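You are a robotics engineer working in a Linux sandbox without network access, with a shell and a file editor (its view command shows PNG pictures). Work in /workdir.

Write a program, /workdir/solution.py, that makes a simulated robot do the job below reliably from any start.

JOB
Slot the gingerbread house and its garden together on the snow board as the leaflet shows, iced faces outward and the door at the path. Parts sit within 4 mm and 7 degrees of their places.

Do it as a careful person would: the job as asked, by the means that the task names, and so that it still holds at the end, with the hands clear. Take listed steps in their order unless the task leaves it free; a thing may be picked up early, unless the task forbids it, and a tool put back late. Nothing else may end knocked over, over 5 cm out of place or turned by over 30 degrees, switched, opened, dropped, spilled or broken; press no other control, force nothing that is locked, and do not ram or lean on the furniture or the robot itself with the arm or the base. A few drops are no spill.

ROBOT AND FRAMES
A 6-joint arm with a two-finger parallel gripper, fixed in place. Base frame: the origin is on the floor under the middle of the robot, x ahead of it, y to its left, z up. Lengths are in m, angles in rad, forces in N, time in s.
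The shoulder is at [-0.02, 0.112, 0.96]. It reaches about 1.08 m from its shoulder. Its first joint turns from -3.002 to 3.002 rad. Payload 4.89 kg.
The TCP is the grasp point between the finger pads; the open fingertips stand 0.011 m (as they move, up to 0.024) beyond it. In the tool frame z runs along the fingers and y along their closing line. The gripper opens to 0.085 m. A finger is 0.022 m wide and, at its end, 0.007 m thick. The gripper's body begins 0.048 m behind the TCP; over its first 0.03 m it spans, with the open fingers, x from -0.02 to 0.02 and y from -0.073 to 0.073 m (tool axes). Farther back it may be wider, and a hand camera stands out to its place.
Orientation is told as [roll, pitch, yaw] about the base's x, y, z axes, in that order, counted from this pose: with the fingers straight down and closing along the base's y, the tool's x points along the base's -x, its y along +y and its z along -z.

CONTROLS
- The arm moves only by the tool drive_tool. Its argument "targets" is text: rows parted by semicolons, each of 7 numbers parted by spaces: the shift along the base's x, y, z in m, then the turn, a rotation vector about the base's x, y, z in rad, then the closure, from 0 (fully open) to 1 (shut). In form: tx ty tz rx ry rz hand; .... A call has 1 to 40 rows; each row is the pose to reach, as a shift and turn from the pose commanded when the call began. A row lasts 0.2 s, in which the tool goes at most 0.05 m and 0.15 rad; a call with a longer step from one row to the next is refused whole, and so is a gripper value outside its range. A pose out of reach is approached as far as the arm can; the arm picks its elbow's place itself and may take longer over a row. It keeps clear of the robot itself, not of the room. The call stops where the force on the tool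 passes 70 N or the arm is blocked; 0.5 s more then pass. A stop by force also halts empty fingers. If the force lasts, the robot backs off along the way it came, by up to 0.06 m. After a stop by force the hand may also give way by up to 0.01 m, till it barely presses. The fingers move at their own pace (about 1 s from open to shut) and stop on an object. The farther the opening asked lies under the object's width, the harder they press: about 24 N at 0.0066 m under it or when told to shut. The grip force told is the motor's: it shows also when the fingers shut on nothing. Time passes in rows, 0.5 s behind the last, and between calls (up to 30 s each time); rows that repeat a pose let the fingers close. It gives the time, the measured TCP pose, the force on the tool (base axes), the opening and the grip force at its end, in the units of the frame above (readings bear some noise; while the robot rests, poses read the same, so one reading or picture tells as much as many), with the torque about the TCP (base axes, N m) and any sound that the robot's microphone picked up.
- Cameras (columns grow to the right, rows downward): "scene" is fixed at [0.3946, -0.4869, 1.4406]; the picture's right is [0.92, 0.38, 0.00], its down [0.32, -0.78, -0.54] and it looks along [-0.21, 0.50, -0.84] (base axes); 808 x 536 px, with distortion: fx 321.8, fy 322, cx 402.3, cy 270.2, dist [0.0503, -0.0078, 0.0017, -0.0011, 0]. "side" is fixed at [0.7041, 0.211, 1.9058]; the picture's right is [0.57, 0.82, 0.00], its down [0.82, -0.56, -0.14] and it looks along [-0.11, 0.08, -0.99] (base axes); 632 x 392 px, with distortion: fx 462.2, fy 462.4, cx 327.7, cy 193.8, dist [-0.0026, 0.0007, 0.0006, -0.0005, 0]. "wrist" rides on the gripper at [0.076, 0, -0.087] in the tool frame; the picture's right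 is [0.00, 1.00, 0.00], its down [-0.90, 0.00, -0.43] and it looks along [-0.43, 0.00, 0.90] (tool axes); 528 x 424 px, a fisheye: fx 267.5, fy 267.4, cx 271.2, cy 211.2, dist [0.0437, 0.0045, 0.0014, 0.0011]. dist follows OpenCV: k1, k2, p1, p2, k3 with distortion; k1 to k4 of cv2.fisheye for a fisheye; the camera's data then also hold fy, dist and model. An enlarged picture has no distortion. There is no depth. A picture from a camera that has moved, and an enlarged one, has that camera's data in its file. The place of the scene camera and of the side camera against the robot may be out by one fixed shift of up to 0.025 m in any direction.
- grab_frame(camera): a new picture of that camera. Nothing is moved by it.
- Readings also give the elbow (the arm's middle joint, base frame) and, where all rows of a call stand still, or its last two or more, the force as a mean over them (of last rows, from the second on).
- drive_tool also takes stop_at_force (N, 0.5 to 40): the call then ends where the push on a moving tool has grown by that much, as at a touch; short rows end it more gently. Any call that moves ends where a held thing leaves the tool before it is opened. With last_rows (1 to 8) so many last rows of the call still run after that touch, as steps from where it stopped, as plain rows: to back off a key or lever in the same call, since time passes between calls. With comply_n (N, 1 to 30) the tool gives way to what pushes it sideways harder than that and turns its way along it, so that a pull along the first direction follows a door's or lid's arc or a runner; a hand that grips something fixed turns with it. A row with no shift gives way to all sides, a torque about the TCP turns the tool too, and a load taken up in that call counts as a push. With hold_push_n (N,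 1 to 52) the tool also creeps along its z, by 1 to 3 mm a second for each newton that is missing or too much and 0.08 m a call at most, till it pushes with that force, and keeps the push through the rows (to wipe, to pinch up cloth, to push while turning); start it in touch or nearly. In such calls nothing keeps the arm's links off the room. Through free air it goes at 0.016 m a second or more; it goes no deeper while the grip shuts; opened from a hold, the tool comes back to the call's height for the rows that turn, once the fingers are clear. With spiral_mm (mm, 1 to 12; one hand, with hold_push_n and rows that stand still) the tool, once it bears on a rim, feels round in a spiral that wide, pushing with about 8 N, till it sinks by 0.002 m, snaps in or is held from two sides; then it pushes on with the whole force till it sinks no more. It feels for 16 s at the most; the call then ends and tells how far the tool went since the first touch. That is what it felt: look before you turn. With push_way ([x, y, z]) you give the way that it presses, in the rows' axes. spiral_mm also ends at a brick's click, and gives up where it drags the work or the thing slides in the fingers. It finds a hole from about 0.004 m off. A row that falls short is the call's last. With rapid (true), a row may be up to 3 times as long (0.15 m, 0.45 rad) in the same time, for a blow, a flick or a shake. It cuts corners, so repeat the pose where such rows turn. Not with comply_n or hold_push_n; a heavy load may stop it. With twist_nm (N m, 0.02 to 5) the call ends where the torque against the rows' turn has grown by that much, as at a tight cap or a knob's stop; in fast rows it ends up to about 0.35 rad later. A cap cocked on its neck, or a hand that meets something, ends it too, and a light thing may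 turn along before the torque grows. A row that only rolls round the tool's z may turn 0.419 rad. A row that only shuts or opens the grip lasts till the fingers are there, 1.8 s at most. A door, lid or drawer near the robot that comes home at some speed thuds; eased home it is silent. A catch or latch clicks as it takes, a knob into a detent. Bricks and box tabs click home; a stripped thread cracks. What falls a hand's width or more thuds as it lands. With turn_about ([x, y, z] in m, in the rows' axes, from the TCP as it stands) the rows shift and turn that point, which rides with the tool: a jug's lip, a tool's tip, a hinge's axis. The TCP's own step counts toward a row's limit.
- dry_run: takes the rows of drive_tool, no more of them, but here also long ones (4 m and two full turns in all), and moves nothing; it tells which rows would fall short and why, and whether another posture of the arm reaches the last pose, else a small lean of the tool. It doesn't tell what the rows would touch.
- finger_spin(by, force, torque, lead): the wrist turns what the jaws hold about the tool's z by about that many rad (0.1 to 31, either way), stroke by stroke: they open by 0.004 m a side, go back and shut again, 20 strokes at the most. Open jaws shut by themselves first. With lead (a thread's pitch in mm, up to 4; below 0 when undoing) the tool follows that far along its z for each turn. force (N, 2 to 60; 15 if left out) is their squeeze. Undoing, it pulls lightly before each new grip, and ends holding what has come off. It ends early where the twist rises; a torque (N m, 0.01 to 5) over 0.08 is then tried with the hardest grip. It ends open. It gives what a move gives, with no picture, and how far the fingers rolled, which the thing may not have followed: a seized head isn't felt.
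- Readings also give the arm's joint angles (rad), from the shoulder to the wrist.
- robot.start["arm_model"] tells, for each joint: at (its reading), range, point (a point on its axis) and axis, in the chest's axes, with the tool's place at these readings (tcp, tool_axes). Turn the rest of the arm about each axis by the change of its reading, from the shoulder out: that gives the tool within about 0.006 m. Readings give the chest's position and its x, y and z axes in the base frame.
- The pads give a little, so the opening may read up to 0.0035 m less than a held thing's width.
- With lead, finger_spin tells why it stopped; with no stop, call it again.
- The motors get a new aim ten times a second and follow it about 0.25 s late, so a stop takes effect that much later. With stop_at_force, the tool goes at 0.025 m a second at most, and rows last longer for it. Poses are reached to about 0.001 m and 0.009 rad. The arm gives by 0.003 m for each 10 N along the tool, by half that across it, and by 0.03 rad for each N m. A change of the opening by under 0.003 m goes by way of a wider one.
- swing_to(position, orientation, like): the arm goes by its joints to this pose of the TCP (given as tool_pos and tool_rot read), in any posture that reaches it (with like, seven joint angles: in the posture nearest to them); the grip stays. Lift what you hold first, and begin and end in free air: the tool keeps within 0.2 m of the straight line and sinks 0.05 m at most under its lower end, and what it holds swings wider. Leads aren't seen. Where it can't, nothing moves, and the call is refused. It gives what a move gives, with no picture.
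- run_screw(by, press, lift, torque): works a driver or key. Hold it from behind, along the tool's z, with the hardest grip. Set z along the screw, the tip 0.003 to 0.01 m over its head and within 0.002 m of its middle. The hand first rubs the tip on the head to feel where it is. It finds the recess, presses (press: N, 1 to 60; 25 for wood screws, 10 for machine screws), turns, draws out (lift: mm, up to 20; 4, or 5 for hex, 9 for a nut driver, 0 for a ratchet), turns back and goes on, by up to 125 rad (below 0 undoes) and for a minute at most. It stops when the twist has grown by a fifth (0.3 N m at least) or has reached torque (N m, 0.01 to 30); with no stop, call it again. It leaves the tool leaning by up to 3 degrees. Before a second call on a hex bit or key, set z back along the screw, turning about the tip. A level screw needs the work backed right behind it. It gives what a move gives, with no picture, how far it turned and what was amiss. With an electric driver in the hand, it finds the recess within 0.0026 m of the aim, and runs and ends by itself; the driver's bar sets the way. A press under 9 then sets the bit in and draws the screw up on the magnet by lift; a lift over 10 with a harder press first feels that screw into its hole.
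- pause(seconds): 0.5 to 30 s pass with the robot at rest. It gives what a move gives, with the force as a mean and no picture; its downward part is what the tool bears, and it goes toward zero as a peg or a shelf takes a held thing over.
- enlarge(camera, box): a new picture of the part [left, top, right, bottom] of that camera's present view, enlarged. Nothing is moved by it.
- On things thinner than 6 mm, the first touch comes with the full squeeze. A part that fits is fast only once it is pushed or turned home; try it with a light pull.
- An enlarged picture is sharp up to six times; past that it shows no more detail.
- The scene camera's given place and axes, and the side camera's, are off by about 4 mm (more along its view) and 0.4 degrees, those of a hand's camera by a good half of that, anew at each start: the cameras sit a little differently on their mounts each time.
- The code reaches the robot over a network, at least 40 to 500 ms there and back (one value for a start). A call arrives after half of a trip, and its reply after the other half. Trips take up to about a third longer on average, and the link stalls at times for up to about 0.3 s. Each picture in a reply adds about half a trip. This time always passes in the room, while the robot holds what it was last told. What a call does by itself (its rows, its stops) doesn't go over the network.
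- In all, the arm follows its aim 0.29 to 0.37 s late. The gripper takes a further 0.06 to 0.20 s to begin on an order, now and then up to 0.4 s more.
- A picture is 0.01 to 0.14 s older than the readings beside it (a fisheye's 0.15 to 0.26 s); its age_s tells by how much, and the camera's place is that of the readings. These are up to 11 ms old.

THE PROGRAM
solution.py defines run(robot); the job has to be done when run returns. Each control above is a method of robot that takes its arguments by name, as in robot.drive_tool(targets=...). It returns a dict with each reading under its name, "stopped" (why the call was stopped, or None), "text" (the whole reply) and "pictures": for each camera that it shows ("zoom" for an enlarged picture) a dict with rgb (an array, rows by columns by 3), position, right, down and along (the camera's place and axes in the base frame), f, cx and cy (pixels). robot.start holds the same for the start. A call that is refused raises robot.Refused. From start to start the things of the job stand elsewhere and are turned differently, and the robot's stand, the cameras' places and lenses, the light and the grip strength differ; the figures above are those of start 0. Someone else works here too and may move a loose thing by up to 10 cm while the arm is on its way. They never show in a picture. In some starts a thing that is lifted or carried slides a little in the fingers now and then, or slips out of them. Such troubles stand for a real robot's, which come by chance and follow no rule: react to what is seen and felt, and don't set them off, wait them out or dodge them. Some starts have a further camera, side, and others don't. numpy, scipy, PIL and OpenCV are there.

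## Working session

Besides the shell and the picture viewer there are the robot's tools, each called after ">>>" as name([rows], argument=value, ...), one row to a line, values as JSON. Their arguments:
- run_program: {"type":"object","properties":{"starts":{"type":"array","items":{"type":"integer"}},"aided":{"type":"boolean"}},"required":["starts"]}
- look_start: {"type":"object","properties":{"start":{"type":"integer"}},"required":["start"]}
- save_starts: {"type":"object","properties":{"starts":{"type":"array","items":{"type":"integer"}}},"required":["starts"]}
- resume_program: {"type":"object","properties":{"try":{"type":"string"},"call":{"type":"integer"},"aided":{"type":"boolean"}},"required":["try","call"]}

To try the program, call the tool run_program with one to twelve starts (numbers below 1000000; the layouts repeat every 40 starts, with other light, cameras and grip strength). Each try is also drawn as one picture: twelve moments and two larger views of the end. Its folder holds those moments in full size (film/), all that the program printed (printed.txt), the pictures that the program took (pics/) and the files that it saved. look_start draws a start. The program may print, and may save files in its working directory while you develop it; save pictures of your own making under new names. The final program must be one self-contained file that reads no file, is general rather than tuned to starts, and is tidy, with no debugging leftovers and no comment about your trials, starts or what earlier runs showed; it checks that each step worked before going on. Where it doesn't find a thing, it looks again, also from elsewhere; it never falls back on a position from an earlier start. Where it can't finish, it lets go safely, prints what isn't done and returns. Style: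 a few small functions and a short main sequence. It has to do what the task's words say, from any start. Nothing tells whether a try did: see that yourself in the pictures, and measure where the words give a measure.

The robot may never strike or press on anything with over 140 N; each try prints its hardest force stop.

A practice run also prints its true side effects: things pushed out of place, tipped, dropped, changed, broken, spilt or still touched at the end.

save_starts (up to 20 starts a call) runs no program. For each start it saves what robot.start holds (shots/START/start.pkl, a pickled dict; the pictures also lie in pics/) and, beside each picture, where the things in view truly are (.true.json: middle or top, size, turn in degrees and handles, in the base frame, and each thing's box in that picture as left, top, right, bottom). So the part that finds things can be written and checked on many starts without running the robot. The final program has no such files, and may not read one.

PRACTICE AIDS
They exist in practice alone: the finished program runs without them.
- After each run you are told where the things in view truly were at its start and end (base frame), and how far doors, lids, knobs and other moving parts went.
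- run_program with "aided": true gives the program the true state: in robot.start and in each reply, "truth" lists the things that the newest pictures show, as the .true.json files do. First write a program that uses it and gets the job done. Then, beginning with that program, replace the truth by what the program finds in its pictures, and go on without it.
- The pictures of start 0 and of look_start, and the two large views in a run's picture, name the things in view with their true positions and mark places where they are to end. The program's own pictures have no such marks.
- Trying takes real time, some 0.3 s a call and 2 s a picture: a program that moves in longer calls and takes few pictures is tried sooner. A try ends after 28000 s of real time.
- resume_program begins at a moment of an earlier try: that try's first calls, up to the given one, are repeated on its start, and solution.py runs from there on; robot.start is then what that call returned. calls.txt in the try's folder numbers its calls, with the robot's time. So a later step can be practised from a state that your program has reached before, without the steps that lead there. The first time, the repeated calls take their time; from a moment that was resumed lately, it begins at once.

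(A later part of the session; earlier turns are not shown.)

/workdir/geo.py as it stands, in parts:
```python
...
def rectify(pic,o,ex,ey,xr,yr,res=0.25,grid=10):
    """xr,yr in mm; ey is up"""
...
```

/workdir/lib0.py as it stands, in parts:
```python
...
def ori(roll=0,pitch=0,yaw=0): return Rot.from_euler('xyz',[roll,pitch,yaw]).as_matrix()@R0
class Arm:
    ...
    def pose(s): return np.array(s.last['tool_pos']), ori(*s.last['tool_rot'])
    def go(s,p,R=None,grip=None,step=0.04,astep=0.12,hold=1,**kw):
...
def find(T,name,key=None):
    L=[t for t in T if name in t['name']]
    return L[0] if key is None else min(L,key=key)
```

```bash
cd /workdir; cat runs/007*/printed.txt | cut -c1-170
```

```text
go [0.3515 0.3742 0.98  ] err mm [ 0.1  1.  -0.8] rot [-0.002  0.003  0.   ] F [0.3, 0.2, -0.1] w 0.0171 None []
go [0.679 0.067 0.98 ] err mm [-0.6 -0.8  0.5] rot [0.    0.    0.002] F [0.1, -0.3, -0.1] w 0.0171 None []
go [0.679 0.067 0.866] err mm [-1.5 -2.5  0.2] rot [0.    0.    0.002] F [0.5, 0.5, -0.7] w 0.0171 None []
go [0.679 0.067 0.866] err mm [0.8 0.6 0.5] rot [0.    0.    0.002] F [0.1, -0.2, 0.0] w 0.0171 None []
go [0.679 0.067 0.826] err mm [ 0.5  1.4 -0.5] rot [ 0.     0.    -0.007] F [0.0, -0.3, 0.7] w 0.0171 None []
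go [0.679 0.067 0.826] err mm [ 0.1 -0.3 -0.2] rot [0.    0.    0.002] F [0.2, 0.5, 0.4] w 0.0067 None []
24.2
go [0.679 0.067 0.846] err mm [0.1 0.5 0.8] rot [0.    0.    0.002] F [-0.1, 0.6, -1.6] w 0.0067 None []
go [0.679 0.067 1.   ] err mm [-0.8 -1.  -1.7] rot [0.    0.    0.002] F [0.0, 0.3, -1.2] w 0.0067 None []
go [ 0.55 -0.05  1.02] err mm [0.1 1.4 1.1] rot [ 0.0016 -0.0038 -0.0033] F [0.0, 0.3, -0.4] w 0.0067 None []
go [ 0.55 -0.05  1.02] err mm [-0.2 -0.9  0. ] rot [ 0.0016 -0.0038  0.0047] F [-0.7, -0.3, -0.9] w 0.0067 None []
{'name': 'gingerbread side wall', 'centre': [0.541, -0.081, 0.989], 'size': [0.128, 0.007, 0.074], 'yaw': -19.0, 'tilt': 45, 'foot_top_z': [0.96, 1.018]}
go [0.679 0.067 1.   ] err mm [1.1 0.6 1. ] rot [ 0.0015  0.0071 -0.002 ] F [-0.4, 0.9, 0.3] w 0.0067 None []
go [0.679 0.067 0.846] err mm [-0.8 -0.2 -0.6] rot [ 0.0002 -0.003  -0.002 ] F [-0.1, 0.1, -0.3] w 0.0067 None []
go [0.679 0.067 0.846] err mm [ 0.2 -0.8  0.2] rot [ 0.0002 -0.003  -0.002 ] F [0.2, 0.8, -0.9] w 0.0067 None []
go [0.679 0.067 0.826] err mm [ 0.7  0.7 -0.2] rot [ 0.0001 -0.001   0.007 ] F [-0.5, 0.4, -0.1] w 0.0067 None []
go [0.6797 0.0677 0.8258] err mm [ 0.   0.  -0.6] rot [-0.0022  0.0029 -0.004 ] F [-0.6, 0.0, 0.5] w 0.0173 None []
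go [0.679 0.067 0.98 ] err mm [2.5 1.2 0.3] rot [-0.0021  0.0019  0.003 ] F [0.1, -0.9, -0.5] w 0.0173 None []
go [0.6815 0.0682 0.98  ] err mm [-1.2 -0.6  0.4] rot [-0.     0.     0.002] F [-0.4, 0.1, 0.6] w 0.0173 None []
go [0.729 0.07  0.98 ] err mm [-0.5 -0.2  0.3] rot [ 0.0067  0.0045 -0.003 ] F [0.7, 0.4, -0.5] w 0.0173 None []
go [0.729 0.07  0.895] err mm [-0.7  1.3 -0.4] rot [-0.002  -0.0001 -0.003 ] F [0.0, 1.3, -0.1] w 0.0167 None []
go [0.729 0.07  0.895] err mm [ 0.9 -1.2 -0.3] rot [ 0.0004 -0.006   0.004 ] F [0.6, 0.3, 0.6] w 0.0175 None []
go [0.729 0.07  0.855] err mm [-0.9  1.2  0.3] rot [-0.0022  0.0028  0.003 ] F [0.3, 0.4, 0.7] w 0.0169 None []
go [0.729 0.07  0.855] err mm [ 0.7 -0.3  0.3] rot [ 0.0002 -0.003  -0.007 ] F [-0.4, 0.8, 1.0] w 0.0067 None []
23.6
go [0.729 0.07  0.875] err mm [-0.9  0.3 -0.6] rot [ 0.0003 -0.004   0.002 ] F [0.3, 0.2, 0.0] w 0.0072 None []
go [0.729 0.07  1.   ] err mm [-0.7  0.6  0.5] rot [-0.0023  0.0048  0.002 ] F [0.4, 0.1, -0.8] w 0.0072 None []
go [ 0.55 -0.05  1.02] err mm [ 0.8 -2.2 -0.9] rot [-0.0005  0.0023 -0.0023] F [0.5, -0.4, 0.2] w 0.0072 None []
go [ 0.55 -0.05  1.02] err mm [ 0.3 -0.3  0.3] rot [-0.0005  0.0023 -0.0043] F [0.6, 0.0, -1.1] w 0.0072 None []
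{'name': 'gingerbread window gable', 'centre': [0.538, -0.087, 0.982], 'size': [0.124, 0.007, 0.112], 'yaw': -20.0, 'tilt': 46, 'foot_top_z': [0.94, 1.024]}
go [0.729 0.07  1.   ] err mm [ 1.   0.7 -0.3] rot [-0.0039 -0.0013  0.005 ] F [0.2, -0.1, -0.7] w 0.0072 None []
go [0.729 0.07  0.875] err mm [-0.1  1.2  1.2] rot [-0.0059 -0.0014 -0.002 ] F [-0.1, 0.3, -0.9] w 0.0072 None []
go [0.729 0.07  0.875] err mm [0.4 0.  0. ] rot [ 0.0029  0.0022 -0.002 ] F [0.0, -0.1, -0.2] w 0.0072 None []
go [0.729 0.07  0.855] err mm [-0.4  0.6  0.4] rot [ 0.002   0.0001 -0.004 ] F [0.6, 1.1, 1.9] w 0.0072 None []
go [0.7286 0.0706 0.8554] err mm [ 0.2 -1.2 -0.9] rot [ 0.0021 -0.0018  0.006 ] F [0.6, 0.1, -0.6] w 0.0171 None []
go [0.729 0.07  0.98 ] err mm [ 0.1 -1.7  0.3] rot [ 0.0021 -0.0019 -0.002 ] F [-0.4, -0.5, -0.5] w 0.0168 None []
go [0.7291 0.0683 0.98  ] err mm [-0.6  0.9 -0.3] rot [ 0.     0.    -0.001] F [0.1, 0.7, 0.1] w 0.0168 None []
go [0.63  0.063 0.98 ] err mm [ 0.6 -0.6 -3.2] rot [-0.0002  0.003   0.005 ] F [0.1, -0.4, -0.2] w 0.0168 None []
go [0.63  0.063 0.869] err mm [0.2 1.2 0.8] rot [-0.0047 -0.0043 -0.005 ] F [0.4, -0.1, 1.0] w 0.0168 None []
go [0.63  0.063 0.869] err mm [-0.2 -0.4  1. ] rot [ 0.0031 -0.0018  0.004 ] F [0.1, -0.3, -0.5] w 0.0168 None []
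go [0.63  0.063 0.829] err mm [-0.8 -0.4  0.3] rot [ 0.0017  0.0051 -0.002 ] F [-0.3, 0.4, -0.4] w 0.0168 None []
go [0.63  0.063 0.829] err mm [0.2 0.1 0.3] rot [-0.0071  0.0015 -0.001 ] F [0.8, 0.2, 0.1] w 0.0084 None []
23.9
go [0.63  0.063 0.849] err mm [0.2 0.2 0.7] rot [ 0.0053 -0.0036 -0.002 ] F [-0.4, -0.2, -0.4] w 0.0084 None []
go [0.63  0.063 1.   ] err mm [-0.2  0.   0.9] rot [ 0.002   0.0001 -0.002 ] F [0.2, 0.4, -1.3] w 0.0084 None []
go [ 0.55 -0.05  1.02] err mm [-0.5 -1.1 -0.4] rot [0.0024 0.0045 0.0017] F [1.1, -0.1, 0.0] w 0.0084 None []
go [ 0.55 -0.05  1.02] err mm [ 0.1  0.5 -0.7] rot [-0.0047 -0.0005  0.0017] F [-0.3, 0.3, -0.8] w 0.0084 None []
{'name': 'pointed fir half', 'centre': [6.8, 3.8, -59.96], 'size': [0.06, 0.007, 0.08], 'yaw': -86.0, 'tilt': 0, 'foot_top_z': [-60.0, -59.92]}
go [0.63  0.063 1.   ] err mm [-0.3  0.9  0.4] rot [-0.0008 -0.0031  0.003 ] F [-0.2, -1.1, -0.6] w 0.0084 None []
go [0.63  0.063 0.849] err mm [-1.9 -0.2 -0.1] rot [-0.0009 -0.0021 -0.005 ] F [1.0, -0.8, -0.5] w 0.0084 None []
go [0.63  0.063 0.849] err mm [0.2 0.5 0.3] rot [-0.002  -0.0001  0.005 ] F [-0.4, -0.1, -0.5] w 0.0084 None []
go [0.63  0.063 0.829] err mm [ 1.3 -0.2 -0.6] rot [ 0.     0.    -0.005] F [0.6, 0.5, -0.1] w 0.0084 None []
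go [0.6313 0.0628 0.8284] err mm [0.  0.1 0.1] rot [-0.002  -0.0001  0.005 ] F [-0.5, -0.5, -0.4] w 0.0166 None []
go [0.63  0.063 0.98 ] err mm [ 0.8 -0.6 -1.5] rot [ 0.0027  0.0052 -0.005 ] F [0.1, -0.1, 0.4] w 0.0166 None []
go [0.6308 0.0624 0.98  ] err mm [0.  0.1 0.3] rot [0. 0. 0.] F [0.5, -0.2, 0.0] w 0.0166 None []
go [0.58 0.06 0.98] err mm [0.2 1.5 0.8] rot [-0.0016 -0.0051  0.005 ] F [0.1, -0.4, -0.2] w 0.0166 None []
go [0.58  0.06  0.846] err mm [-1.2 -0.1  1.4] rot [-0.0003  0.004  -0.002 ] F [0.1, -0.3, 0.0] w 0.0166 None []
go [0.58  0.06  0.846] err mm [-0.1 -0.6 -0.7] rot [-0.0003  0.004  -0.002 ] F [-0.3, -0.1, -0.3] w 0.0166 None []
go [0.58  0.06  0.806] err mm [0.6 0.5 0.8] rot [ 0.0033 -0.0048 -0.002 ] F [0.4, 0.0, 0.6] w 0.0166 None []
go [0.58  0.06  0.806] err mm [ 0.4 -0.8  0.6] rot [0.001  0.0001 0.005 ] F [-1.0, 0.3, 2.5] w 0.0071 None []
24.0
go [0.58  0.06  0.826] err mm [-0.1  0.3 -1.6] rot [ 0.002   0.0001 -0.003 ] F [0.1, -0.9, 0.0] w 0.0071 None []
go [0.58 0.06 1.  ] err mm [-0.5 -2.  -0.9] rot [-0.0021  0.0019  0.005 ] F [0.2, -0.4, -1.2] w 0.0071 None []
go [ 0.55 -0.05  1.02] err mm [-0.7  1.5  1.2] rot [-0.001  -0.005  -0.0003] F [1.0, 0.7, 0.3] w 0.0068 None []
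go [ 0.55 -0.05  1.02] err mm [ 0.2 -0.5  0.3] rot [-0.     -0.0053 -0.0003] F [-0.2, 0.7, -0.2] w 0.0068 None []
{'name': 'gingerbread fence', 'centre': [0.541, -0.077, 0.993], 'size': [0.06, 0.007, 0.045], 'yaw': -20.0, 'tilt': 47, 'foot_top_z': [0.975, 1.011]}
go [0.58 0.06 1.  ] err mm [ 1.2 -0.8 -0.6] rot [0.0067 0.0045 0.002 ] F [0.5, 0.3, -1.0] w 0.0068 None []
go [0.58  0.06  0.826] err mm [ 0.3  0.8 -1.1] rot [ 0.0024 -0.0048  0.004 ] F [0.1, -0.8, -0.6] w 0.0068 None []
go [0.58  0.06  0.826] err mm [0.5 0.8 0.1] rot [-0.0003  0.004   0.004 ] F [-0.3, -0.1, -0.9] w 0.0068 None []
go [0.58  0.06  0.806] err mm [-0.2 -1.3  0.5] rot [-0.0001  0.002  -0.005 ] F [-0.3, 1.0, 0.4] w 0.0068 None []
go [0.5798 0.0587 0.8065] err mm [0.1 0.7 0.2] rot [-0.0046 -0.0053  0.003 ] F [0.6, 0.6, -0.4] w 0.0168 None []
go [0.58 0.06 0.98] err mm [-1.2 -1.1  1.4] rot [-0.0001  0.002  -0.005 ] F [0.0, -0.3, -0.4] w 0.0175 None []
go [0.5788 0.0589 0.98  ] err mm [ 0.9  1.3 -0.9] rot [0. 0. 0.] F [-0.3, -0.4, -0.3] w 0.0167 None []
go [0.74  0.537 0.98 ] err mm [-2.4 -1.2 -0.3] rot [-0.002  -0.      0.0028] F [0.1, -0.8, 0.1] w 0.0167 None []
go [0.74  0.537 0.895] err mm [ 1.4  0.6 -0.1] rot [-0.002  -0.      0.0028] F [-0.4, -0.2, -0.3] w 0.0167 None []
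go [0.74  0.537 0.895] err mm [ 0.5  0.1 -0.1] rot [ 0.007   0.004  -0.0052] F [-0.8, 0.1, 0.3] w 0.0167 None []
go [0.74  0.537 0.855] err mm [-0.4 -0.3 -0.3] rot [ 0.002  -0.005   0.0038] F [0.6, -0.4, 0.3] w 0.0167 None []
go [0.74  0.537 0.855] err mm [-0.2 -0.2  0. ] rot [-0.002   0.004  -0.0052] F [0.3, -0.4, 0.3] w 0.0068 None []
23.5
go [0.74  0.537 0.875] err mm [-0.7  0.5  0.8] rot [ 0.002  -0.005   0.0028] F [0.3, 0.5, -0.8] w 0.0068 None []
go [0.74  0.537 1.   ] err mm [ 0.8 -1.  -0.7] rot [0.     0.     0.0038] F [0.8, 1.0, 0.0] w 0.0068 None []
go [ 0.55 -0.05  1.02] err mm [ 0.4 -0.3  1.2] rot [-0.0051 -0.0046 -0.0053] F [-0.9, 0.4, 0.2] w 0.0068 None []
go [ 0.55 -0.05  1.02] err mm [-0.1 -0.2 -0.5] rot [ 0.0036 -0.0013  0.0027] F [0.3, -0.2, -1.2] w 0.0068 None []
{'name': 'gingerbread door gable', 'centre': [0.538, -0.086, 0.982], 'size': [0.124, 0.007, 0.112], 'yaw': -19.0, 'tilt': 45, 'foot_top_z': [0.94, 1.024]}
go [0.74  0.537 1.   ] err mm [-1.2  2.3 -1.6] rot [-0.      0.003   0.0048] F [-0.3, 0.1, -1.0] w 0.0068 None []
go [0.74  0.537 0.875] err mm [-0.2 -1.3  1.1] rot [-0.     -0.002  -0.0032] F [-0.4, 0.3, -0.6] w 0.0068 None []
go [0.74  0.537 0.875] err mm [0.  1.  0.2] rot [-0.     -0.002  -0.0032] F [0.1, -0.5, -0.6] w 0.0068 None []
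go [0.74  0.537 0.855] err mm [0.2 0.  0.6] rot [-0.001  -0.      0.0048] F [-0.3, 1.3, 0.0] w 0.0068 None []
go [0.7402 0.537  0.8556] err mm [1.  0.5 0.2] rot [ 0.      0.     -0.0032] F [0.2, -0.5, -0.8] w 0.0169 None []
go [0.74  0.537 0.98 ] err mm [ 0.4 -1.2 -0.7] rot [ 0.      0.     -0.0032] F [-0.8, 0.3, 0.5] w 0.0173 None []
go [0.7404 0.5358 0.98  ] err mm [ 0.   0.1 -0.8] rot [0. 0. 0.] F [0.6, -0.4, 0.1] w 0.0173 None []
go [0.64  0.536 0.98 ] err mm [ 0.9 -0.9  1.4] rot [ 0.     -0.002   0.0048] F [-0.1, -0.5, 0.9] w 0.0173 None []
go [0.64  0.536 0.868] err mm [-0.7  2.2 -0.9] rot [-0.002   0.004  -0.0032] F [-0.7, 0.6, -0.9] w 0.0173 None []
go [0.64  0.536 0.868] err mm [-0.2 -0.5 -0.3] rot [-0.002   0.002   0.0048] F [-0.1, 0.3, 0.7] w 0.0173 None []
go [0.64  0.536 0.828] err mm [ 0.3 -0.2  1. ] rot [ 0.002  -0.005  -0.0032] F [0.4, -0.7, 0.4] w 0.0173 None []
go [0.64  0.536 0.828] err mm [-0.7  0.2 -0.5] rot [-0.001   0.004  -0.0032] F [-0.6, -0.5, 0.2] w 0.0075 None []
23.9
go [0.64  0.536 0.848] err mm [0.3 0.  0.3] rot [-0.002   0.003   0.0048] F [-0.3, 1.4, -0.3] w 0.0075 None []
go [0.64  0.536 1.   ] err mm [ 0.1 -0.7 -0.2] rot [ 0.001  -0.005   0.0048] F [0.0, -0.5, 0.2] w 0.0075 None []
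go [ 0.55 -0.05  1.02] err mm [-0.9 -2.3  1. ] rot [ 0.0032 -0.0022 -0.0073] F [-1.1, -1.0, 0.0] w 0.0075 None []
go [ 0.55 -0.05  1.02] err mm [ 0.1  0.8 -1.2] rot [-0.0084  0.0009  0.0017] F [-0.7, -0.4, -1.5] w 0.0075 None []
{'name': 'forked fir half', 'centre': [5.8, 3.8, -59.962], 'size': [0.06, 0.007, 0.077], 'yaw': -90.0, 'tilt': 0, 'foot_top_z': [-60.0, -59.923]}
go [0.64  0.536 1.   ] err mm [ 0.6  3.  -0.8] rot [ 0.005  -0.     -0.0002] F [0.4, -0.1, -0.5] w 0.0075 None []
go [0.64  0.536 0.848] err mm [-0.6 -1.9 -1.8] rot [-0.003  -0.002  -0.0002] F [-0.3, 0.0, -1.0] w 0.0075 None []
go [0.64  0.536 0.848] err mm [0.2 0.  0.6] rot [-0.003  -0.002  -0.0002] F [0.3, 0.5, -1.1] w 0.0075 None []
go [0.64  0.536 0.828] err mm [-0.5 -0.1  1.6] rot [ 0.004   0.001  -0.0002] F [-0.8, 0.2, 0.2] w 0.0075 None []
go [0.6395 0.5359 0.8296] err mm [0.  0.1 0.1] rot [ 0.004   0.001  -0.0002] F [0.0, -0.7, 0.2] w 0.0169 None []
go [0.64  0.536 0.98 ] err mm [ 1.7  0.6 -1.3] rot [-0.003  -0.002  -0.0002] F [0.5, 0.2, 0.6] w 0.0169 None []
```

```bash
cd /workdir; cat > t1.py <<'E'
import pickle,cv2,numpy as np
from geo import *; from lib0 import ori
L=pickle.load(open('runs/007_start0/log.pkl','rb'))
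ims=[]
for e in L:
    if 'face' in e['tag']:
        R=ori(*e['rot']); p=np.array(e['pos'])
        ims.append(rectify(e['pic'],p,R[:,0],-R[:,2],(-75,75),(-130,20),0.25))
cv2.imwrite('tmp_m.png',np.vstack([np.hstack(ims[:3]),np.hstack(ims[3:])]))
ims=[e['pic']['rgb'][:,:,::-1] for e in L if 'pre' in e['tag']]+[e['pic']['rgb'][:,:,::-1] for e in L if 'held' in e['tag']]
cv2.imwrite('tmp_n.png',np.vstack([np.hstack(ims[i:i+3]) for i in (0,3,6,9)]))
E
python3 t1.py
```

```text
(no output)
```

View /workdir/tmp_m.png

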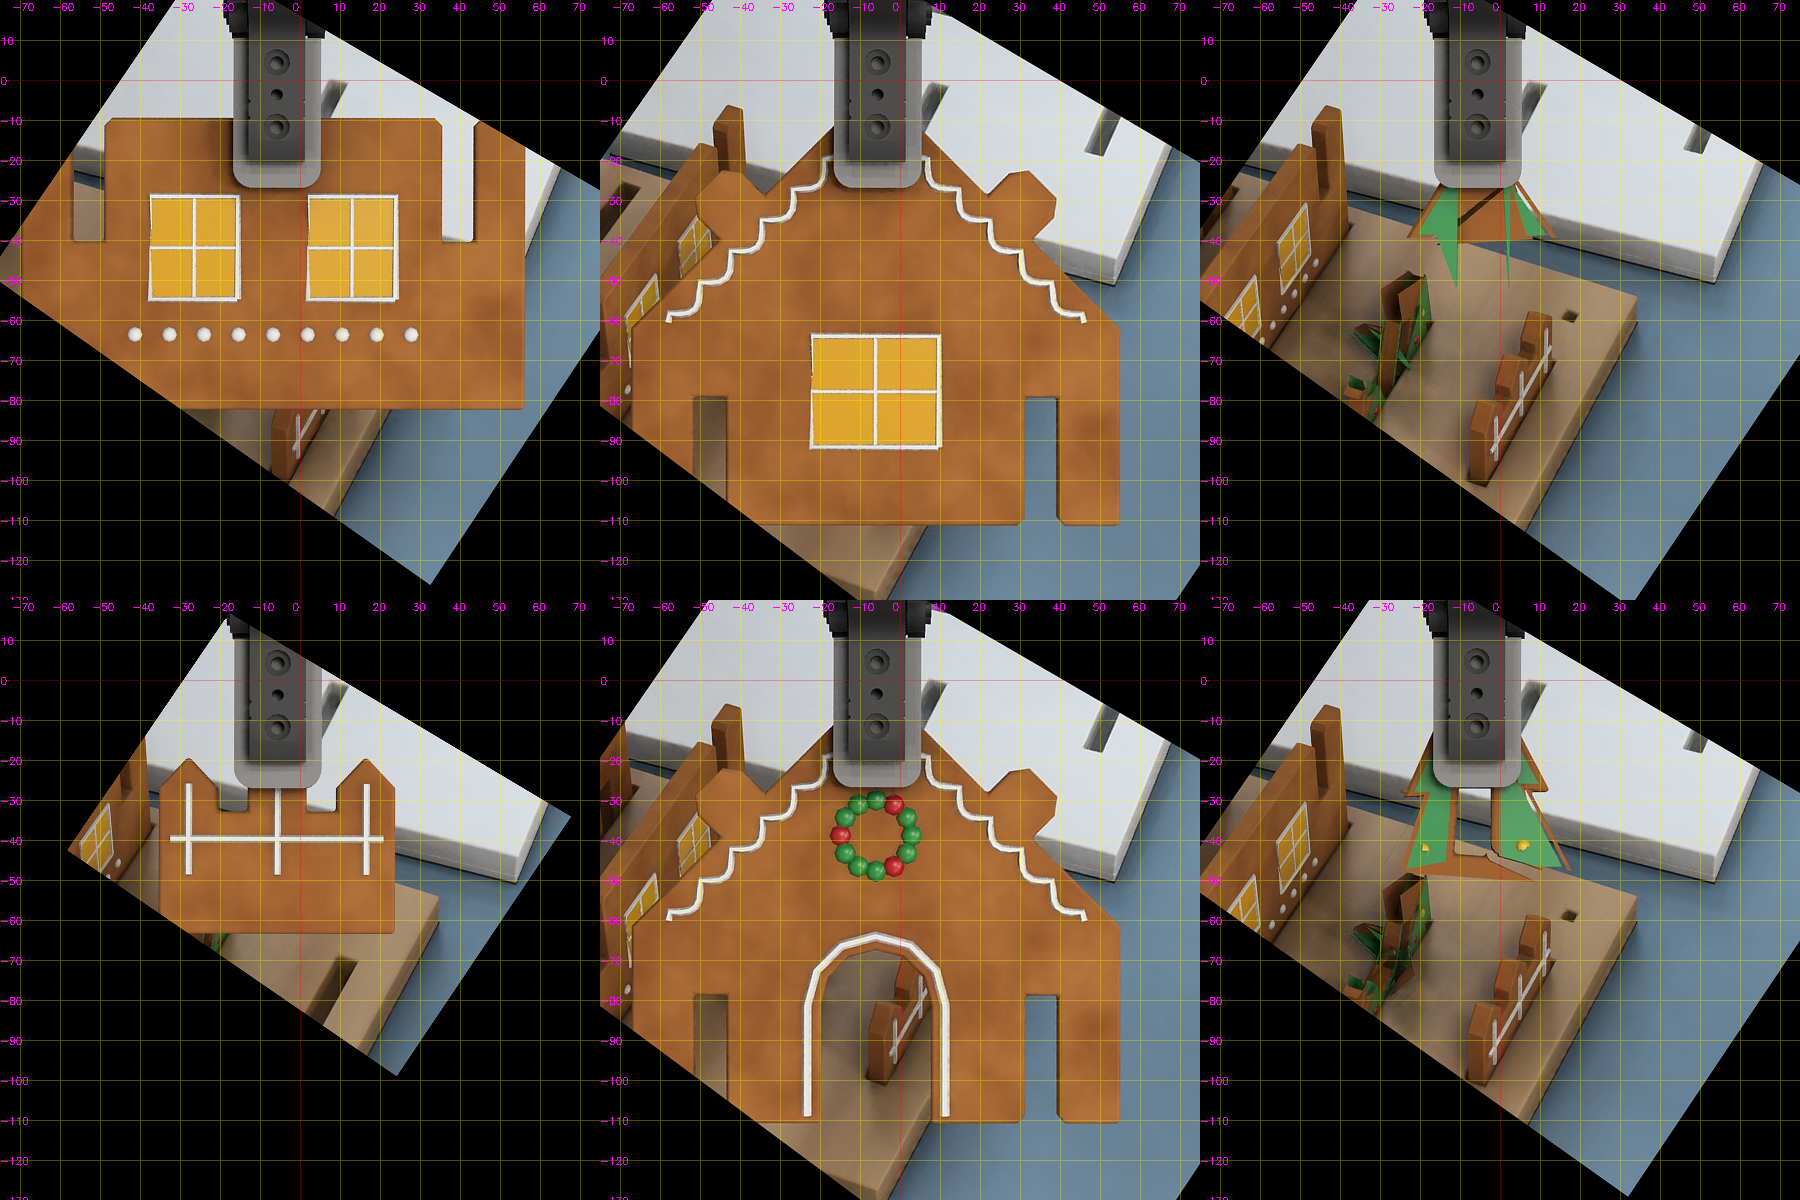

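View /workdir/tmp_n.png

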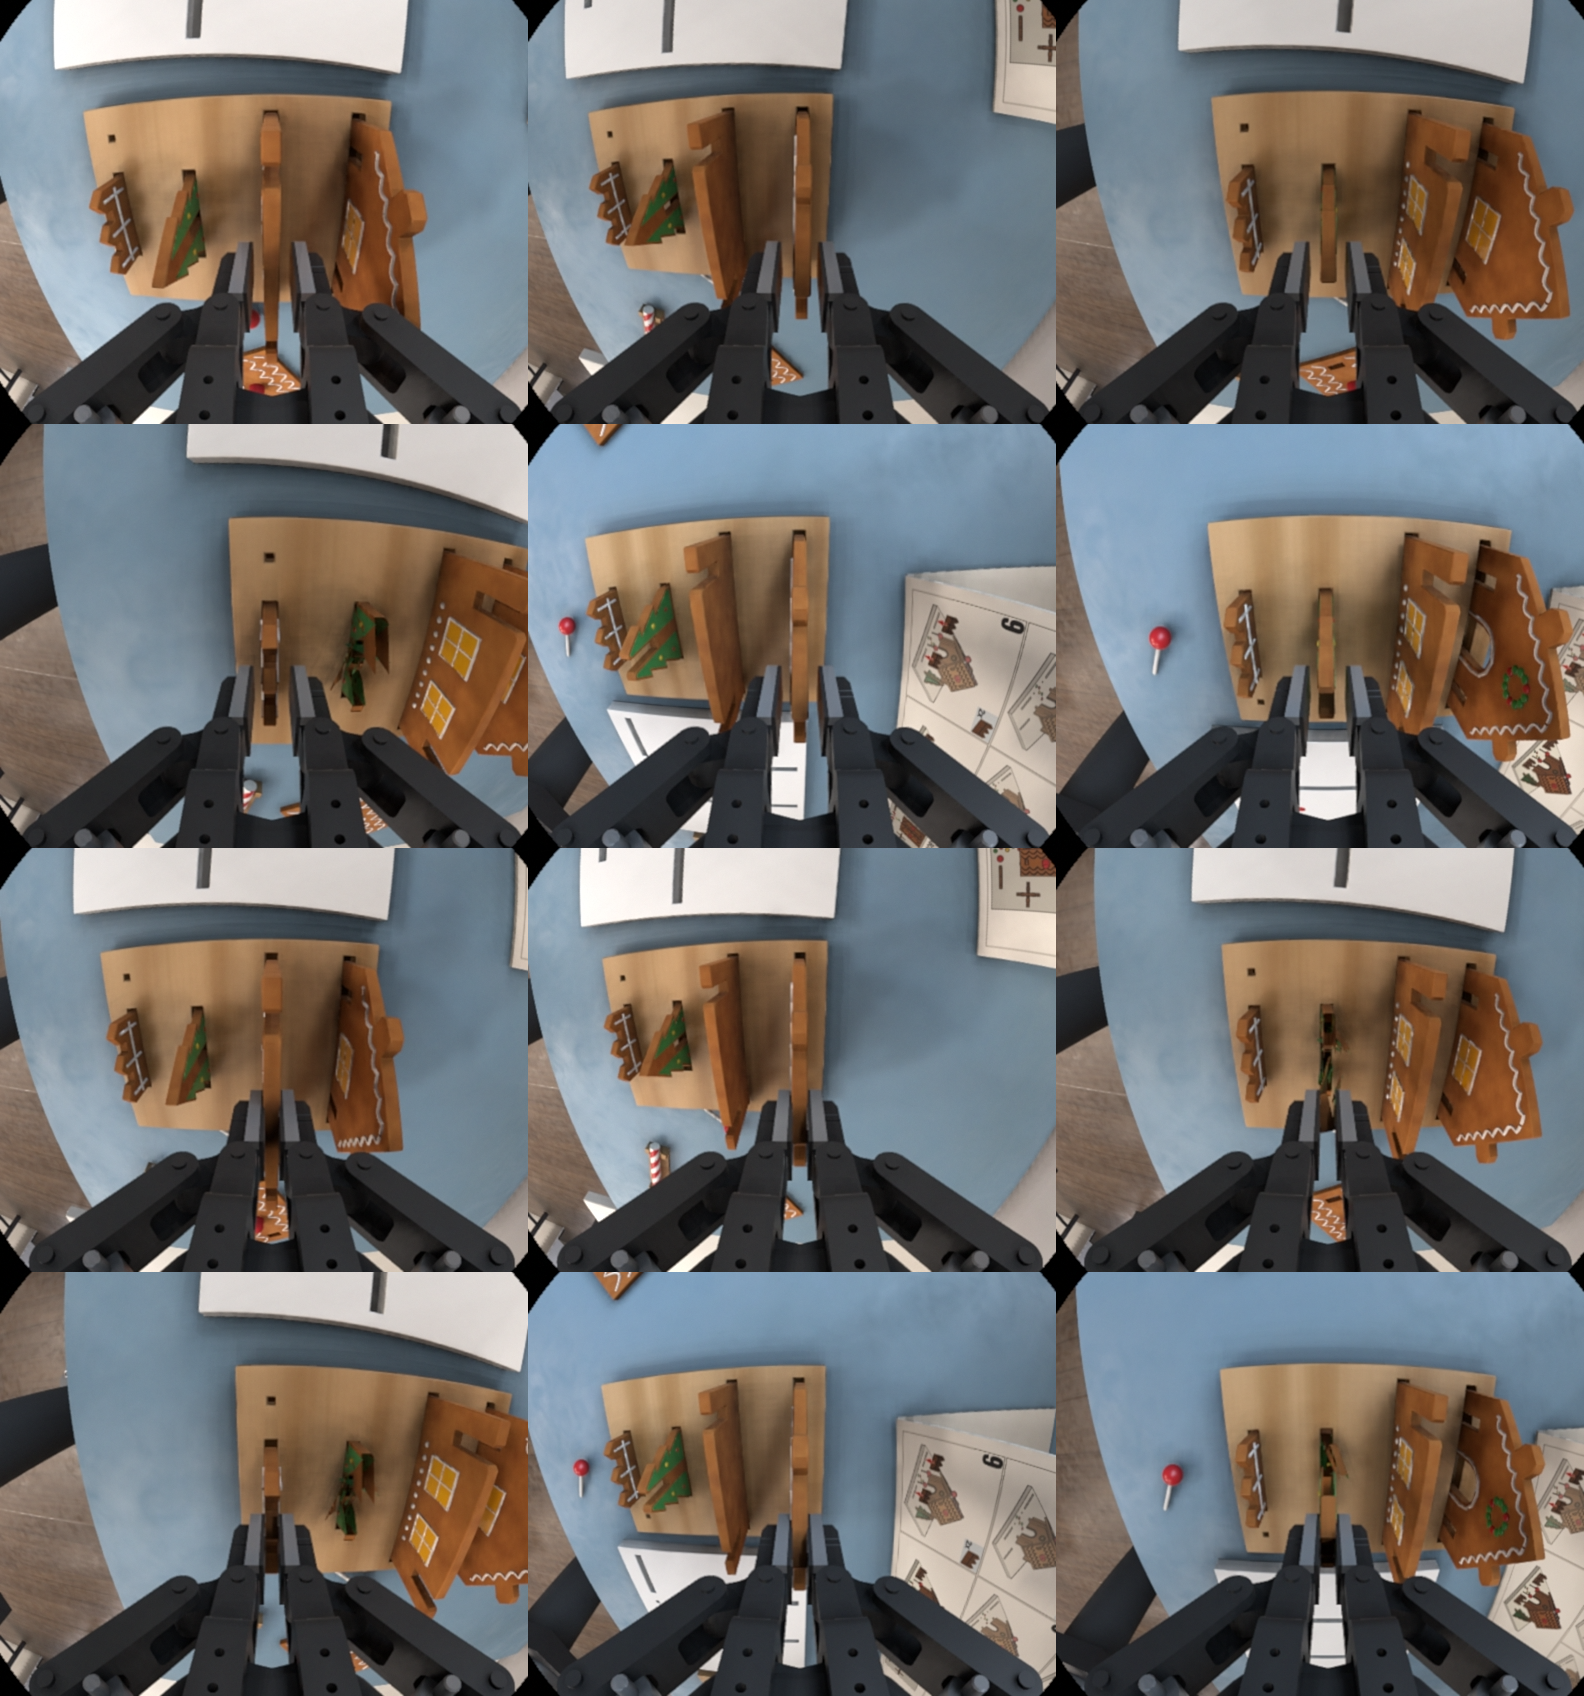

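```bash
cd /workdir; cat lib0.py geo.py > solution.py; cat >> solution.py <<'E'
def step(a,d,n=1,**kw):
    row=' '.join('%.5f'%v for v in list(d)+[a.grip])
    o=a.last=a.r.drive_tool(targets='; '.join([row]*n),**kw)
    print('S',np.round(np.array(d)*1e3,1),'t',o['time_s'],np.round((np.array(o['tool_pos'])-[.65,.3,.9])*1e3,1),o['tool_rot'],o['joint angles'],o['ft_force'])
def run(robot):
    a=Arm(robot); T=robot.start['truth']
    a.go([.65,.3,.9],ori(),grip=.8)
    for i in range(4): step(a,[0]*6)
    for ax in (0,1,2):
        for s in (1,-1):
            for i in range(7):
                d=[0]*6; d[ax]=s*.0003; step(a,d)
    for ax in (5,3):
        for s in (1,-1):
            for i in range(7):
                d=[0]*6; d[ax]=s*.002; step(a,d)
    for i in range(3):
        step(a,[0,0,.02,0,0,0]); step(a,[0]*6); step(a,[0,0,-.02,0,0,0]); step(a,[0]*6)
    for name,dz in (('pointed',.000),('forked',.000)):
        t=find(T,name,lambda t:t['centre'][1])
        R=ori(0,0,np.radians(t['yaw']))
        g=np.array([t['centre'][0],t['centre'][1],t['foot_top_z'][1]+dz])
        a.go([*a.pose()[0][:2],0.98],grip=.8); a.go([*g[:2],0.98],R)
        a.go(g+[0,0,.04],R); a.go(g+[0,0,.04],R); a.go(g,R)
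        for w in (6,5,4,3,2,1):
            a.grip=1-11/85; step(a,[0]*6)
            a.grip=1-w/85; step(a,[0]*6)
            robot.grab_frame(camera='wrist')
            o=robot.pause(seconds=.5)
            print(name,w,a.last['grip_width'],a.last['gripper_force'],o['grip_width'],o['gripper_force'],[t['centre'] for t in o['truth'] if name in t['name']],a.last['text'].split('chest axes')[1][60:])
        a.grip=.8; step(a,[0]*6)
E
```

```text
(no output)
```

>>> run_program(starts=[0], aided=true)

```text
start 0: the program ran to its end; ended at 183 s after 147 calls; force stops 0; side effects: cottage fir0 broken; cottage fir1 broken; picture: runs/008_start0/film.png
truly, at the start (base frame, m): gingerbread side wall middle [0.69, 0.536, 0.782], turned -90.0 degrees; gingerbread door gable middle [0.74, 0.537, 0.801], turned -90.0 degrees; gingerbread roof panel middle [0.587, 0.762, 0.752], turned 35.0 degrees; gingerbread fence middle [0.59, 0.536, 0.767], turned -90.0 degrees; forked fir half middle [0.64, 0.536, 0.783], turned -90.0 degrees; red lollipop middle [0.504, 0.516, 0.746], turned 148.0 degrees; gingerbread side wall middle [0.679, 0.067, 0.782], turned -86.0 degrees; gingerbread window gable middle [0.729, 0.07, 0.801], turned -86.0 degrees; gingerbread roof panel middle [0.678, -0.165, 0.752], turned 33.0 degrees; gingerbread fence middle [0.58, 0.06, 0.767], turned -86.0 degrees; pointed fir half middle [0.63, 0.063, 0.785], turned -86.0 degrees; red lollipop middle [0.652, -0.027, 0.746], turned -152.0 degrees; peppermint stick middle [0.559, -0.127, 0.754], turned -13.0 degrees; grooved snow board middle [0.64, 0.3, 0.748], turned -90.0 degrees; biscuit rack middle [0.665, 0.536, 0.748], turned -90.0 degrees
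truly, at the end (base frame, m): gingerbread side wall middle [0.69, 0.536, 0.782], turned -90.0 degrees; gingerbread door gable middle [0.74, 0.537, 0.801], turned -90.0 degrees; gingerbread roof panel middle [0.587, 0.762, 0.752], turned 35.0 degrees; gingerbread fence middle [0.59, 0.536, 0.767], turned -90.0 degrees; forked fir half middle [5.8, 3.8, -59.962], turned -90.0 degrees; red lollipop middle [0.504, 0.516, 0.746], turned 148.0 degrees; gingerbread side wall middle [0.679, 0.067, 0.782], turned -86.0 degrees; gingerbread window gable middle [0.729, 0.07, 0.801], turned -86.0 degrees; gingerbread roof panel middle [0.678, -0.165, 0.752], turned 33.0 degrees; gingerbread fence middle [0.58, 0.06, 0.767], turned -86.0 degrees; pointed fir half middle [6.801, 3.8, -59.96], turned -86.0 degrees; red lollipop middle [0.652, -0.027, 0.746], turned -152.0 degrees; peppermint stick middle [0.559, -0.127, 0.754], turned -13.0 degrees; biscuit rack middle [0.665, 0.536, 0.748], turned -90.0 degrees; grooved snow board middle [0.64, 0.3, 0.748], turned -90.0 degrees; leaflet middle [0.944, 0.376, 0.873], turned -82.0 degrees
-0.8, 0.1, 0.3] w 0.0168 None []
go [0.64  0.536 0.862] err mm [ 1.1 -1.2  0.3] rot [-0.002   0.     -0.0032] F [-0.5, -0.6, 0.3] w 0.0168 None []
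go [0.64  0.536 0.862] err mm [-0.2  0.9  0.4] rot [-0.002  -0.      0.0048] F [0.9, -0.1, -0.4] w 0.0168 None []
go [0.64  0.536 0.822] err mm [-0.7  2.2 -1.3] rot [ 0.007   0.003  -0.0032] F [-0.4, -0.2, -0.9] w 0.0168 None []
S [0. 0. 0. 0. 0. 0.] t 155.5 [-10.7 238.3 -79.4] [-0.003, 0.007, -1.574] [0.576, 0.874, 0.0, 1.147, 2.021, 1.564, 2.15] [0.3, 0.5, -0.3]
S [0. 0. 0. 0. 0. 0.] t 156.8 [-10.7 238.3 -79.4] [-0.003, 0.007, -1.574] [0.576, 0.874, 0.0, 1.147, 2.021, 1.564, 2.15] [-0.6, 0.7, -0.7]
forked 6 0.0069 2.7 0.0069 2.5 [[0.639, 0.536, 0.784]] 
S [0. 0. 0. 0. 0. 0.] t 159.8 [-10.7 238.3 -79.4] [-0.003, 0.007, -1.574] [0.576, 0.874, 0.0, 1.147, 2.021, 1.564, 2.15] [-0.1, -0.4, 0.5]
S [0. 0. 0. 0. 0. 0.] t 161.9 [-10.7 238.3 -79.7] [-0.003, 0.007, -1.574] [0.576, 0.874, 0.0, 1.147, 2.021, 1.564, 2.15] [-0.2, -0.7, -0.4]
forked 5 0.0077 8.0 0.0077 7.7 [[5.8, 3.8, -59.962]]  crash
S [0. 0. 0. 0. 0. 0.] t 165.4 [-10.7 238.3 -79.6] [-0.003, 0.007, -1.574] [0.576, 0.874, 0.0, 1.147, 2.021, 1.564, 2.15] [0.6, 0.1, 0.7]
S [0. 0. 0. 0. 0. 0.] t 166.7 [-10.6 238.3 -79.6] [-0.003, 0.007, -1.574] [0.576, 0.874, 0.0, 1.147, 2.021, 1.564, 2.15] [0.7, -0.3, -0.3]
forked 4 0.0048 0.2 0.0048 0.0 [[5.8, 3.8, -59.962]] 
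S [0. 0. 0. 0. 0. 0.] t 169.7 [-10.7 238.3 -79.6] [-0.003, 0.007, -1.574] [0.576, 0.874, 0.0, 1.147, 2.021, 1.564, 2.15] [0.2, 0.1, 0.2]
S [0. 0. 0. 0. 0. 0.] t 171.1 [-10.7 238.3 -79.6] [-0.003, 0.007, -1.574] [0.576, 0.874, 0.0, 1.147, 2.021, 1.564, 2.15] [0.0, -0.1, 0.0]
forked 3 0.004 0.1 0.004 0.0 [[5.8, 3.8, -59.962]] 
S [0. 0. 0. 0. 0. 0.] t 174.1 [-10.6 238.3 -79.6] [-0.003, 0.007, -1.574] [0.576, 0.874, 0.0, 1.147, 2.021, 1.564, 2.15] [0.2, -0.1, -0.6]
S [0. 0. 0. 0. 0. 0.] t 175.6 [-10.6 238.3 -79.6] [-0.003, 0.007, -1.574] [0.576, 0.874, 0.0, 1.147, 2.021, 1.564, 2.15] [0.6, 0.5, 0.0]
forked 2 0.0011 0.0 0.0011 0.0 [[5.8, 3.8, -59.962]] 
S [0. 0. 0. 0. 0. 0.] t 178.6 [-10.6 238.3 -79.6] [-0.003, 0.007, -1.574] [0.576, 0.874, 0.0, 1.147, 2.021, 1.564, 2.15] [-0.1, -0.5, 0.9]
S [0. 0. 0. 0. 0. 0.] t 180.0 [-10.6 238.3 -79.6] [-0.003, 0.007, -1.574] [0.576, 0.874, 0.0, 1.147, 2.021, 1.564, 2.15] [0.6, 0.3, -0.9]
forked 1 0.0 17.9 0.0 17.5 [[5.8, 3.8, -59.962]] 
S [0. 0. 0. 0. 0. 0.] t 183.2 [-10.6 238.3 -79.6] [-0.003, 0.007, -1.574] [0.576, 0.874, 0.0, 1.147, 2.021, 1.564, 2.15] [-0.1, 0.3, 0.7]
```

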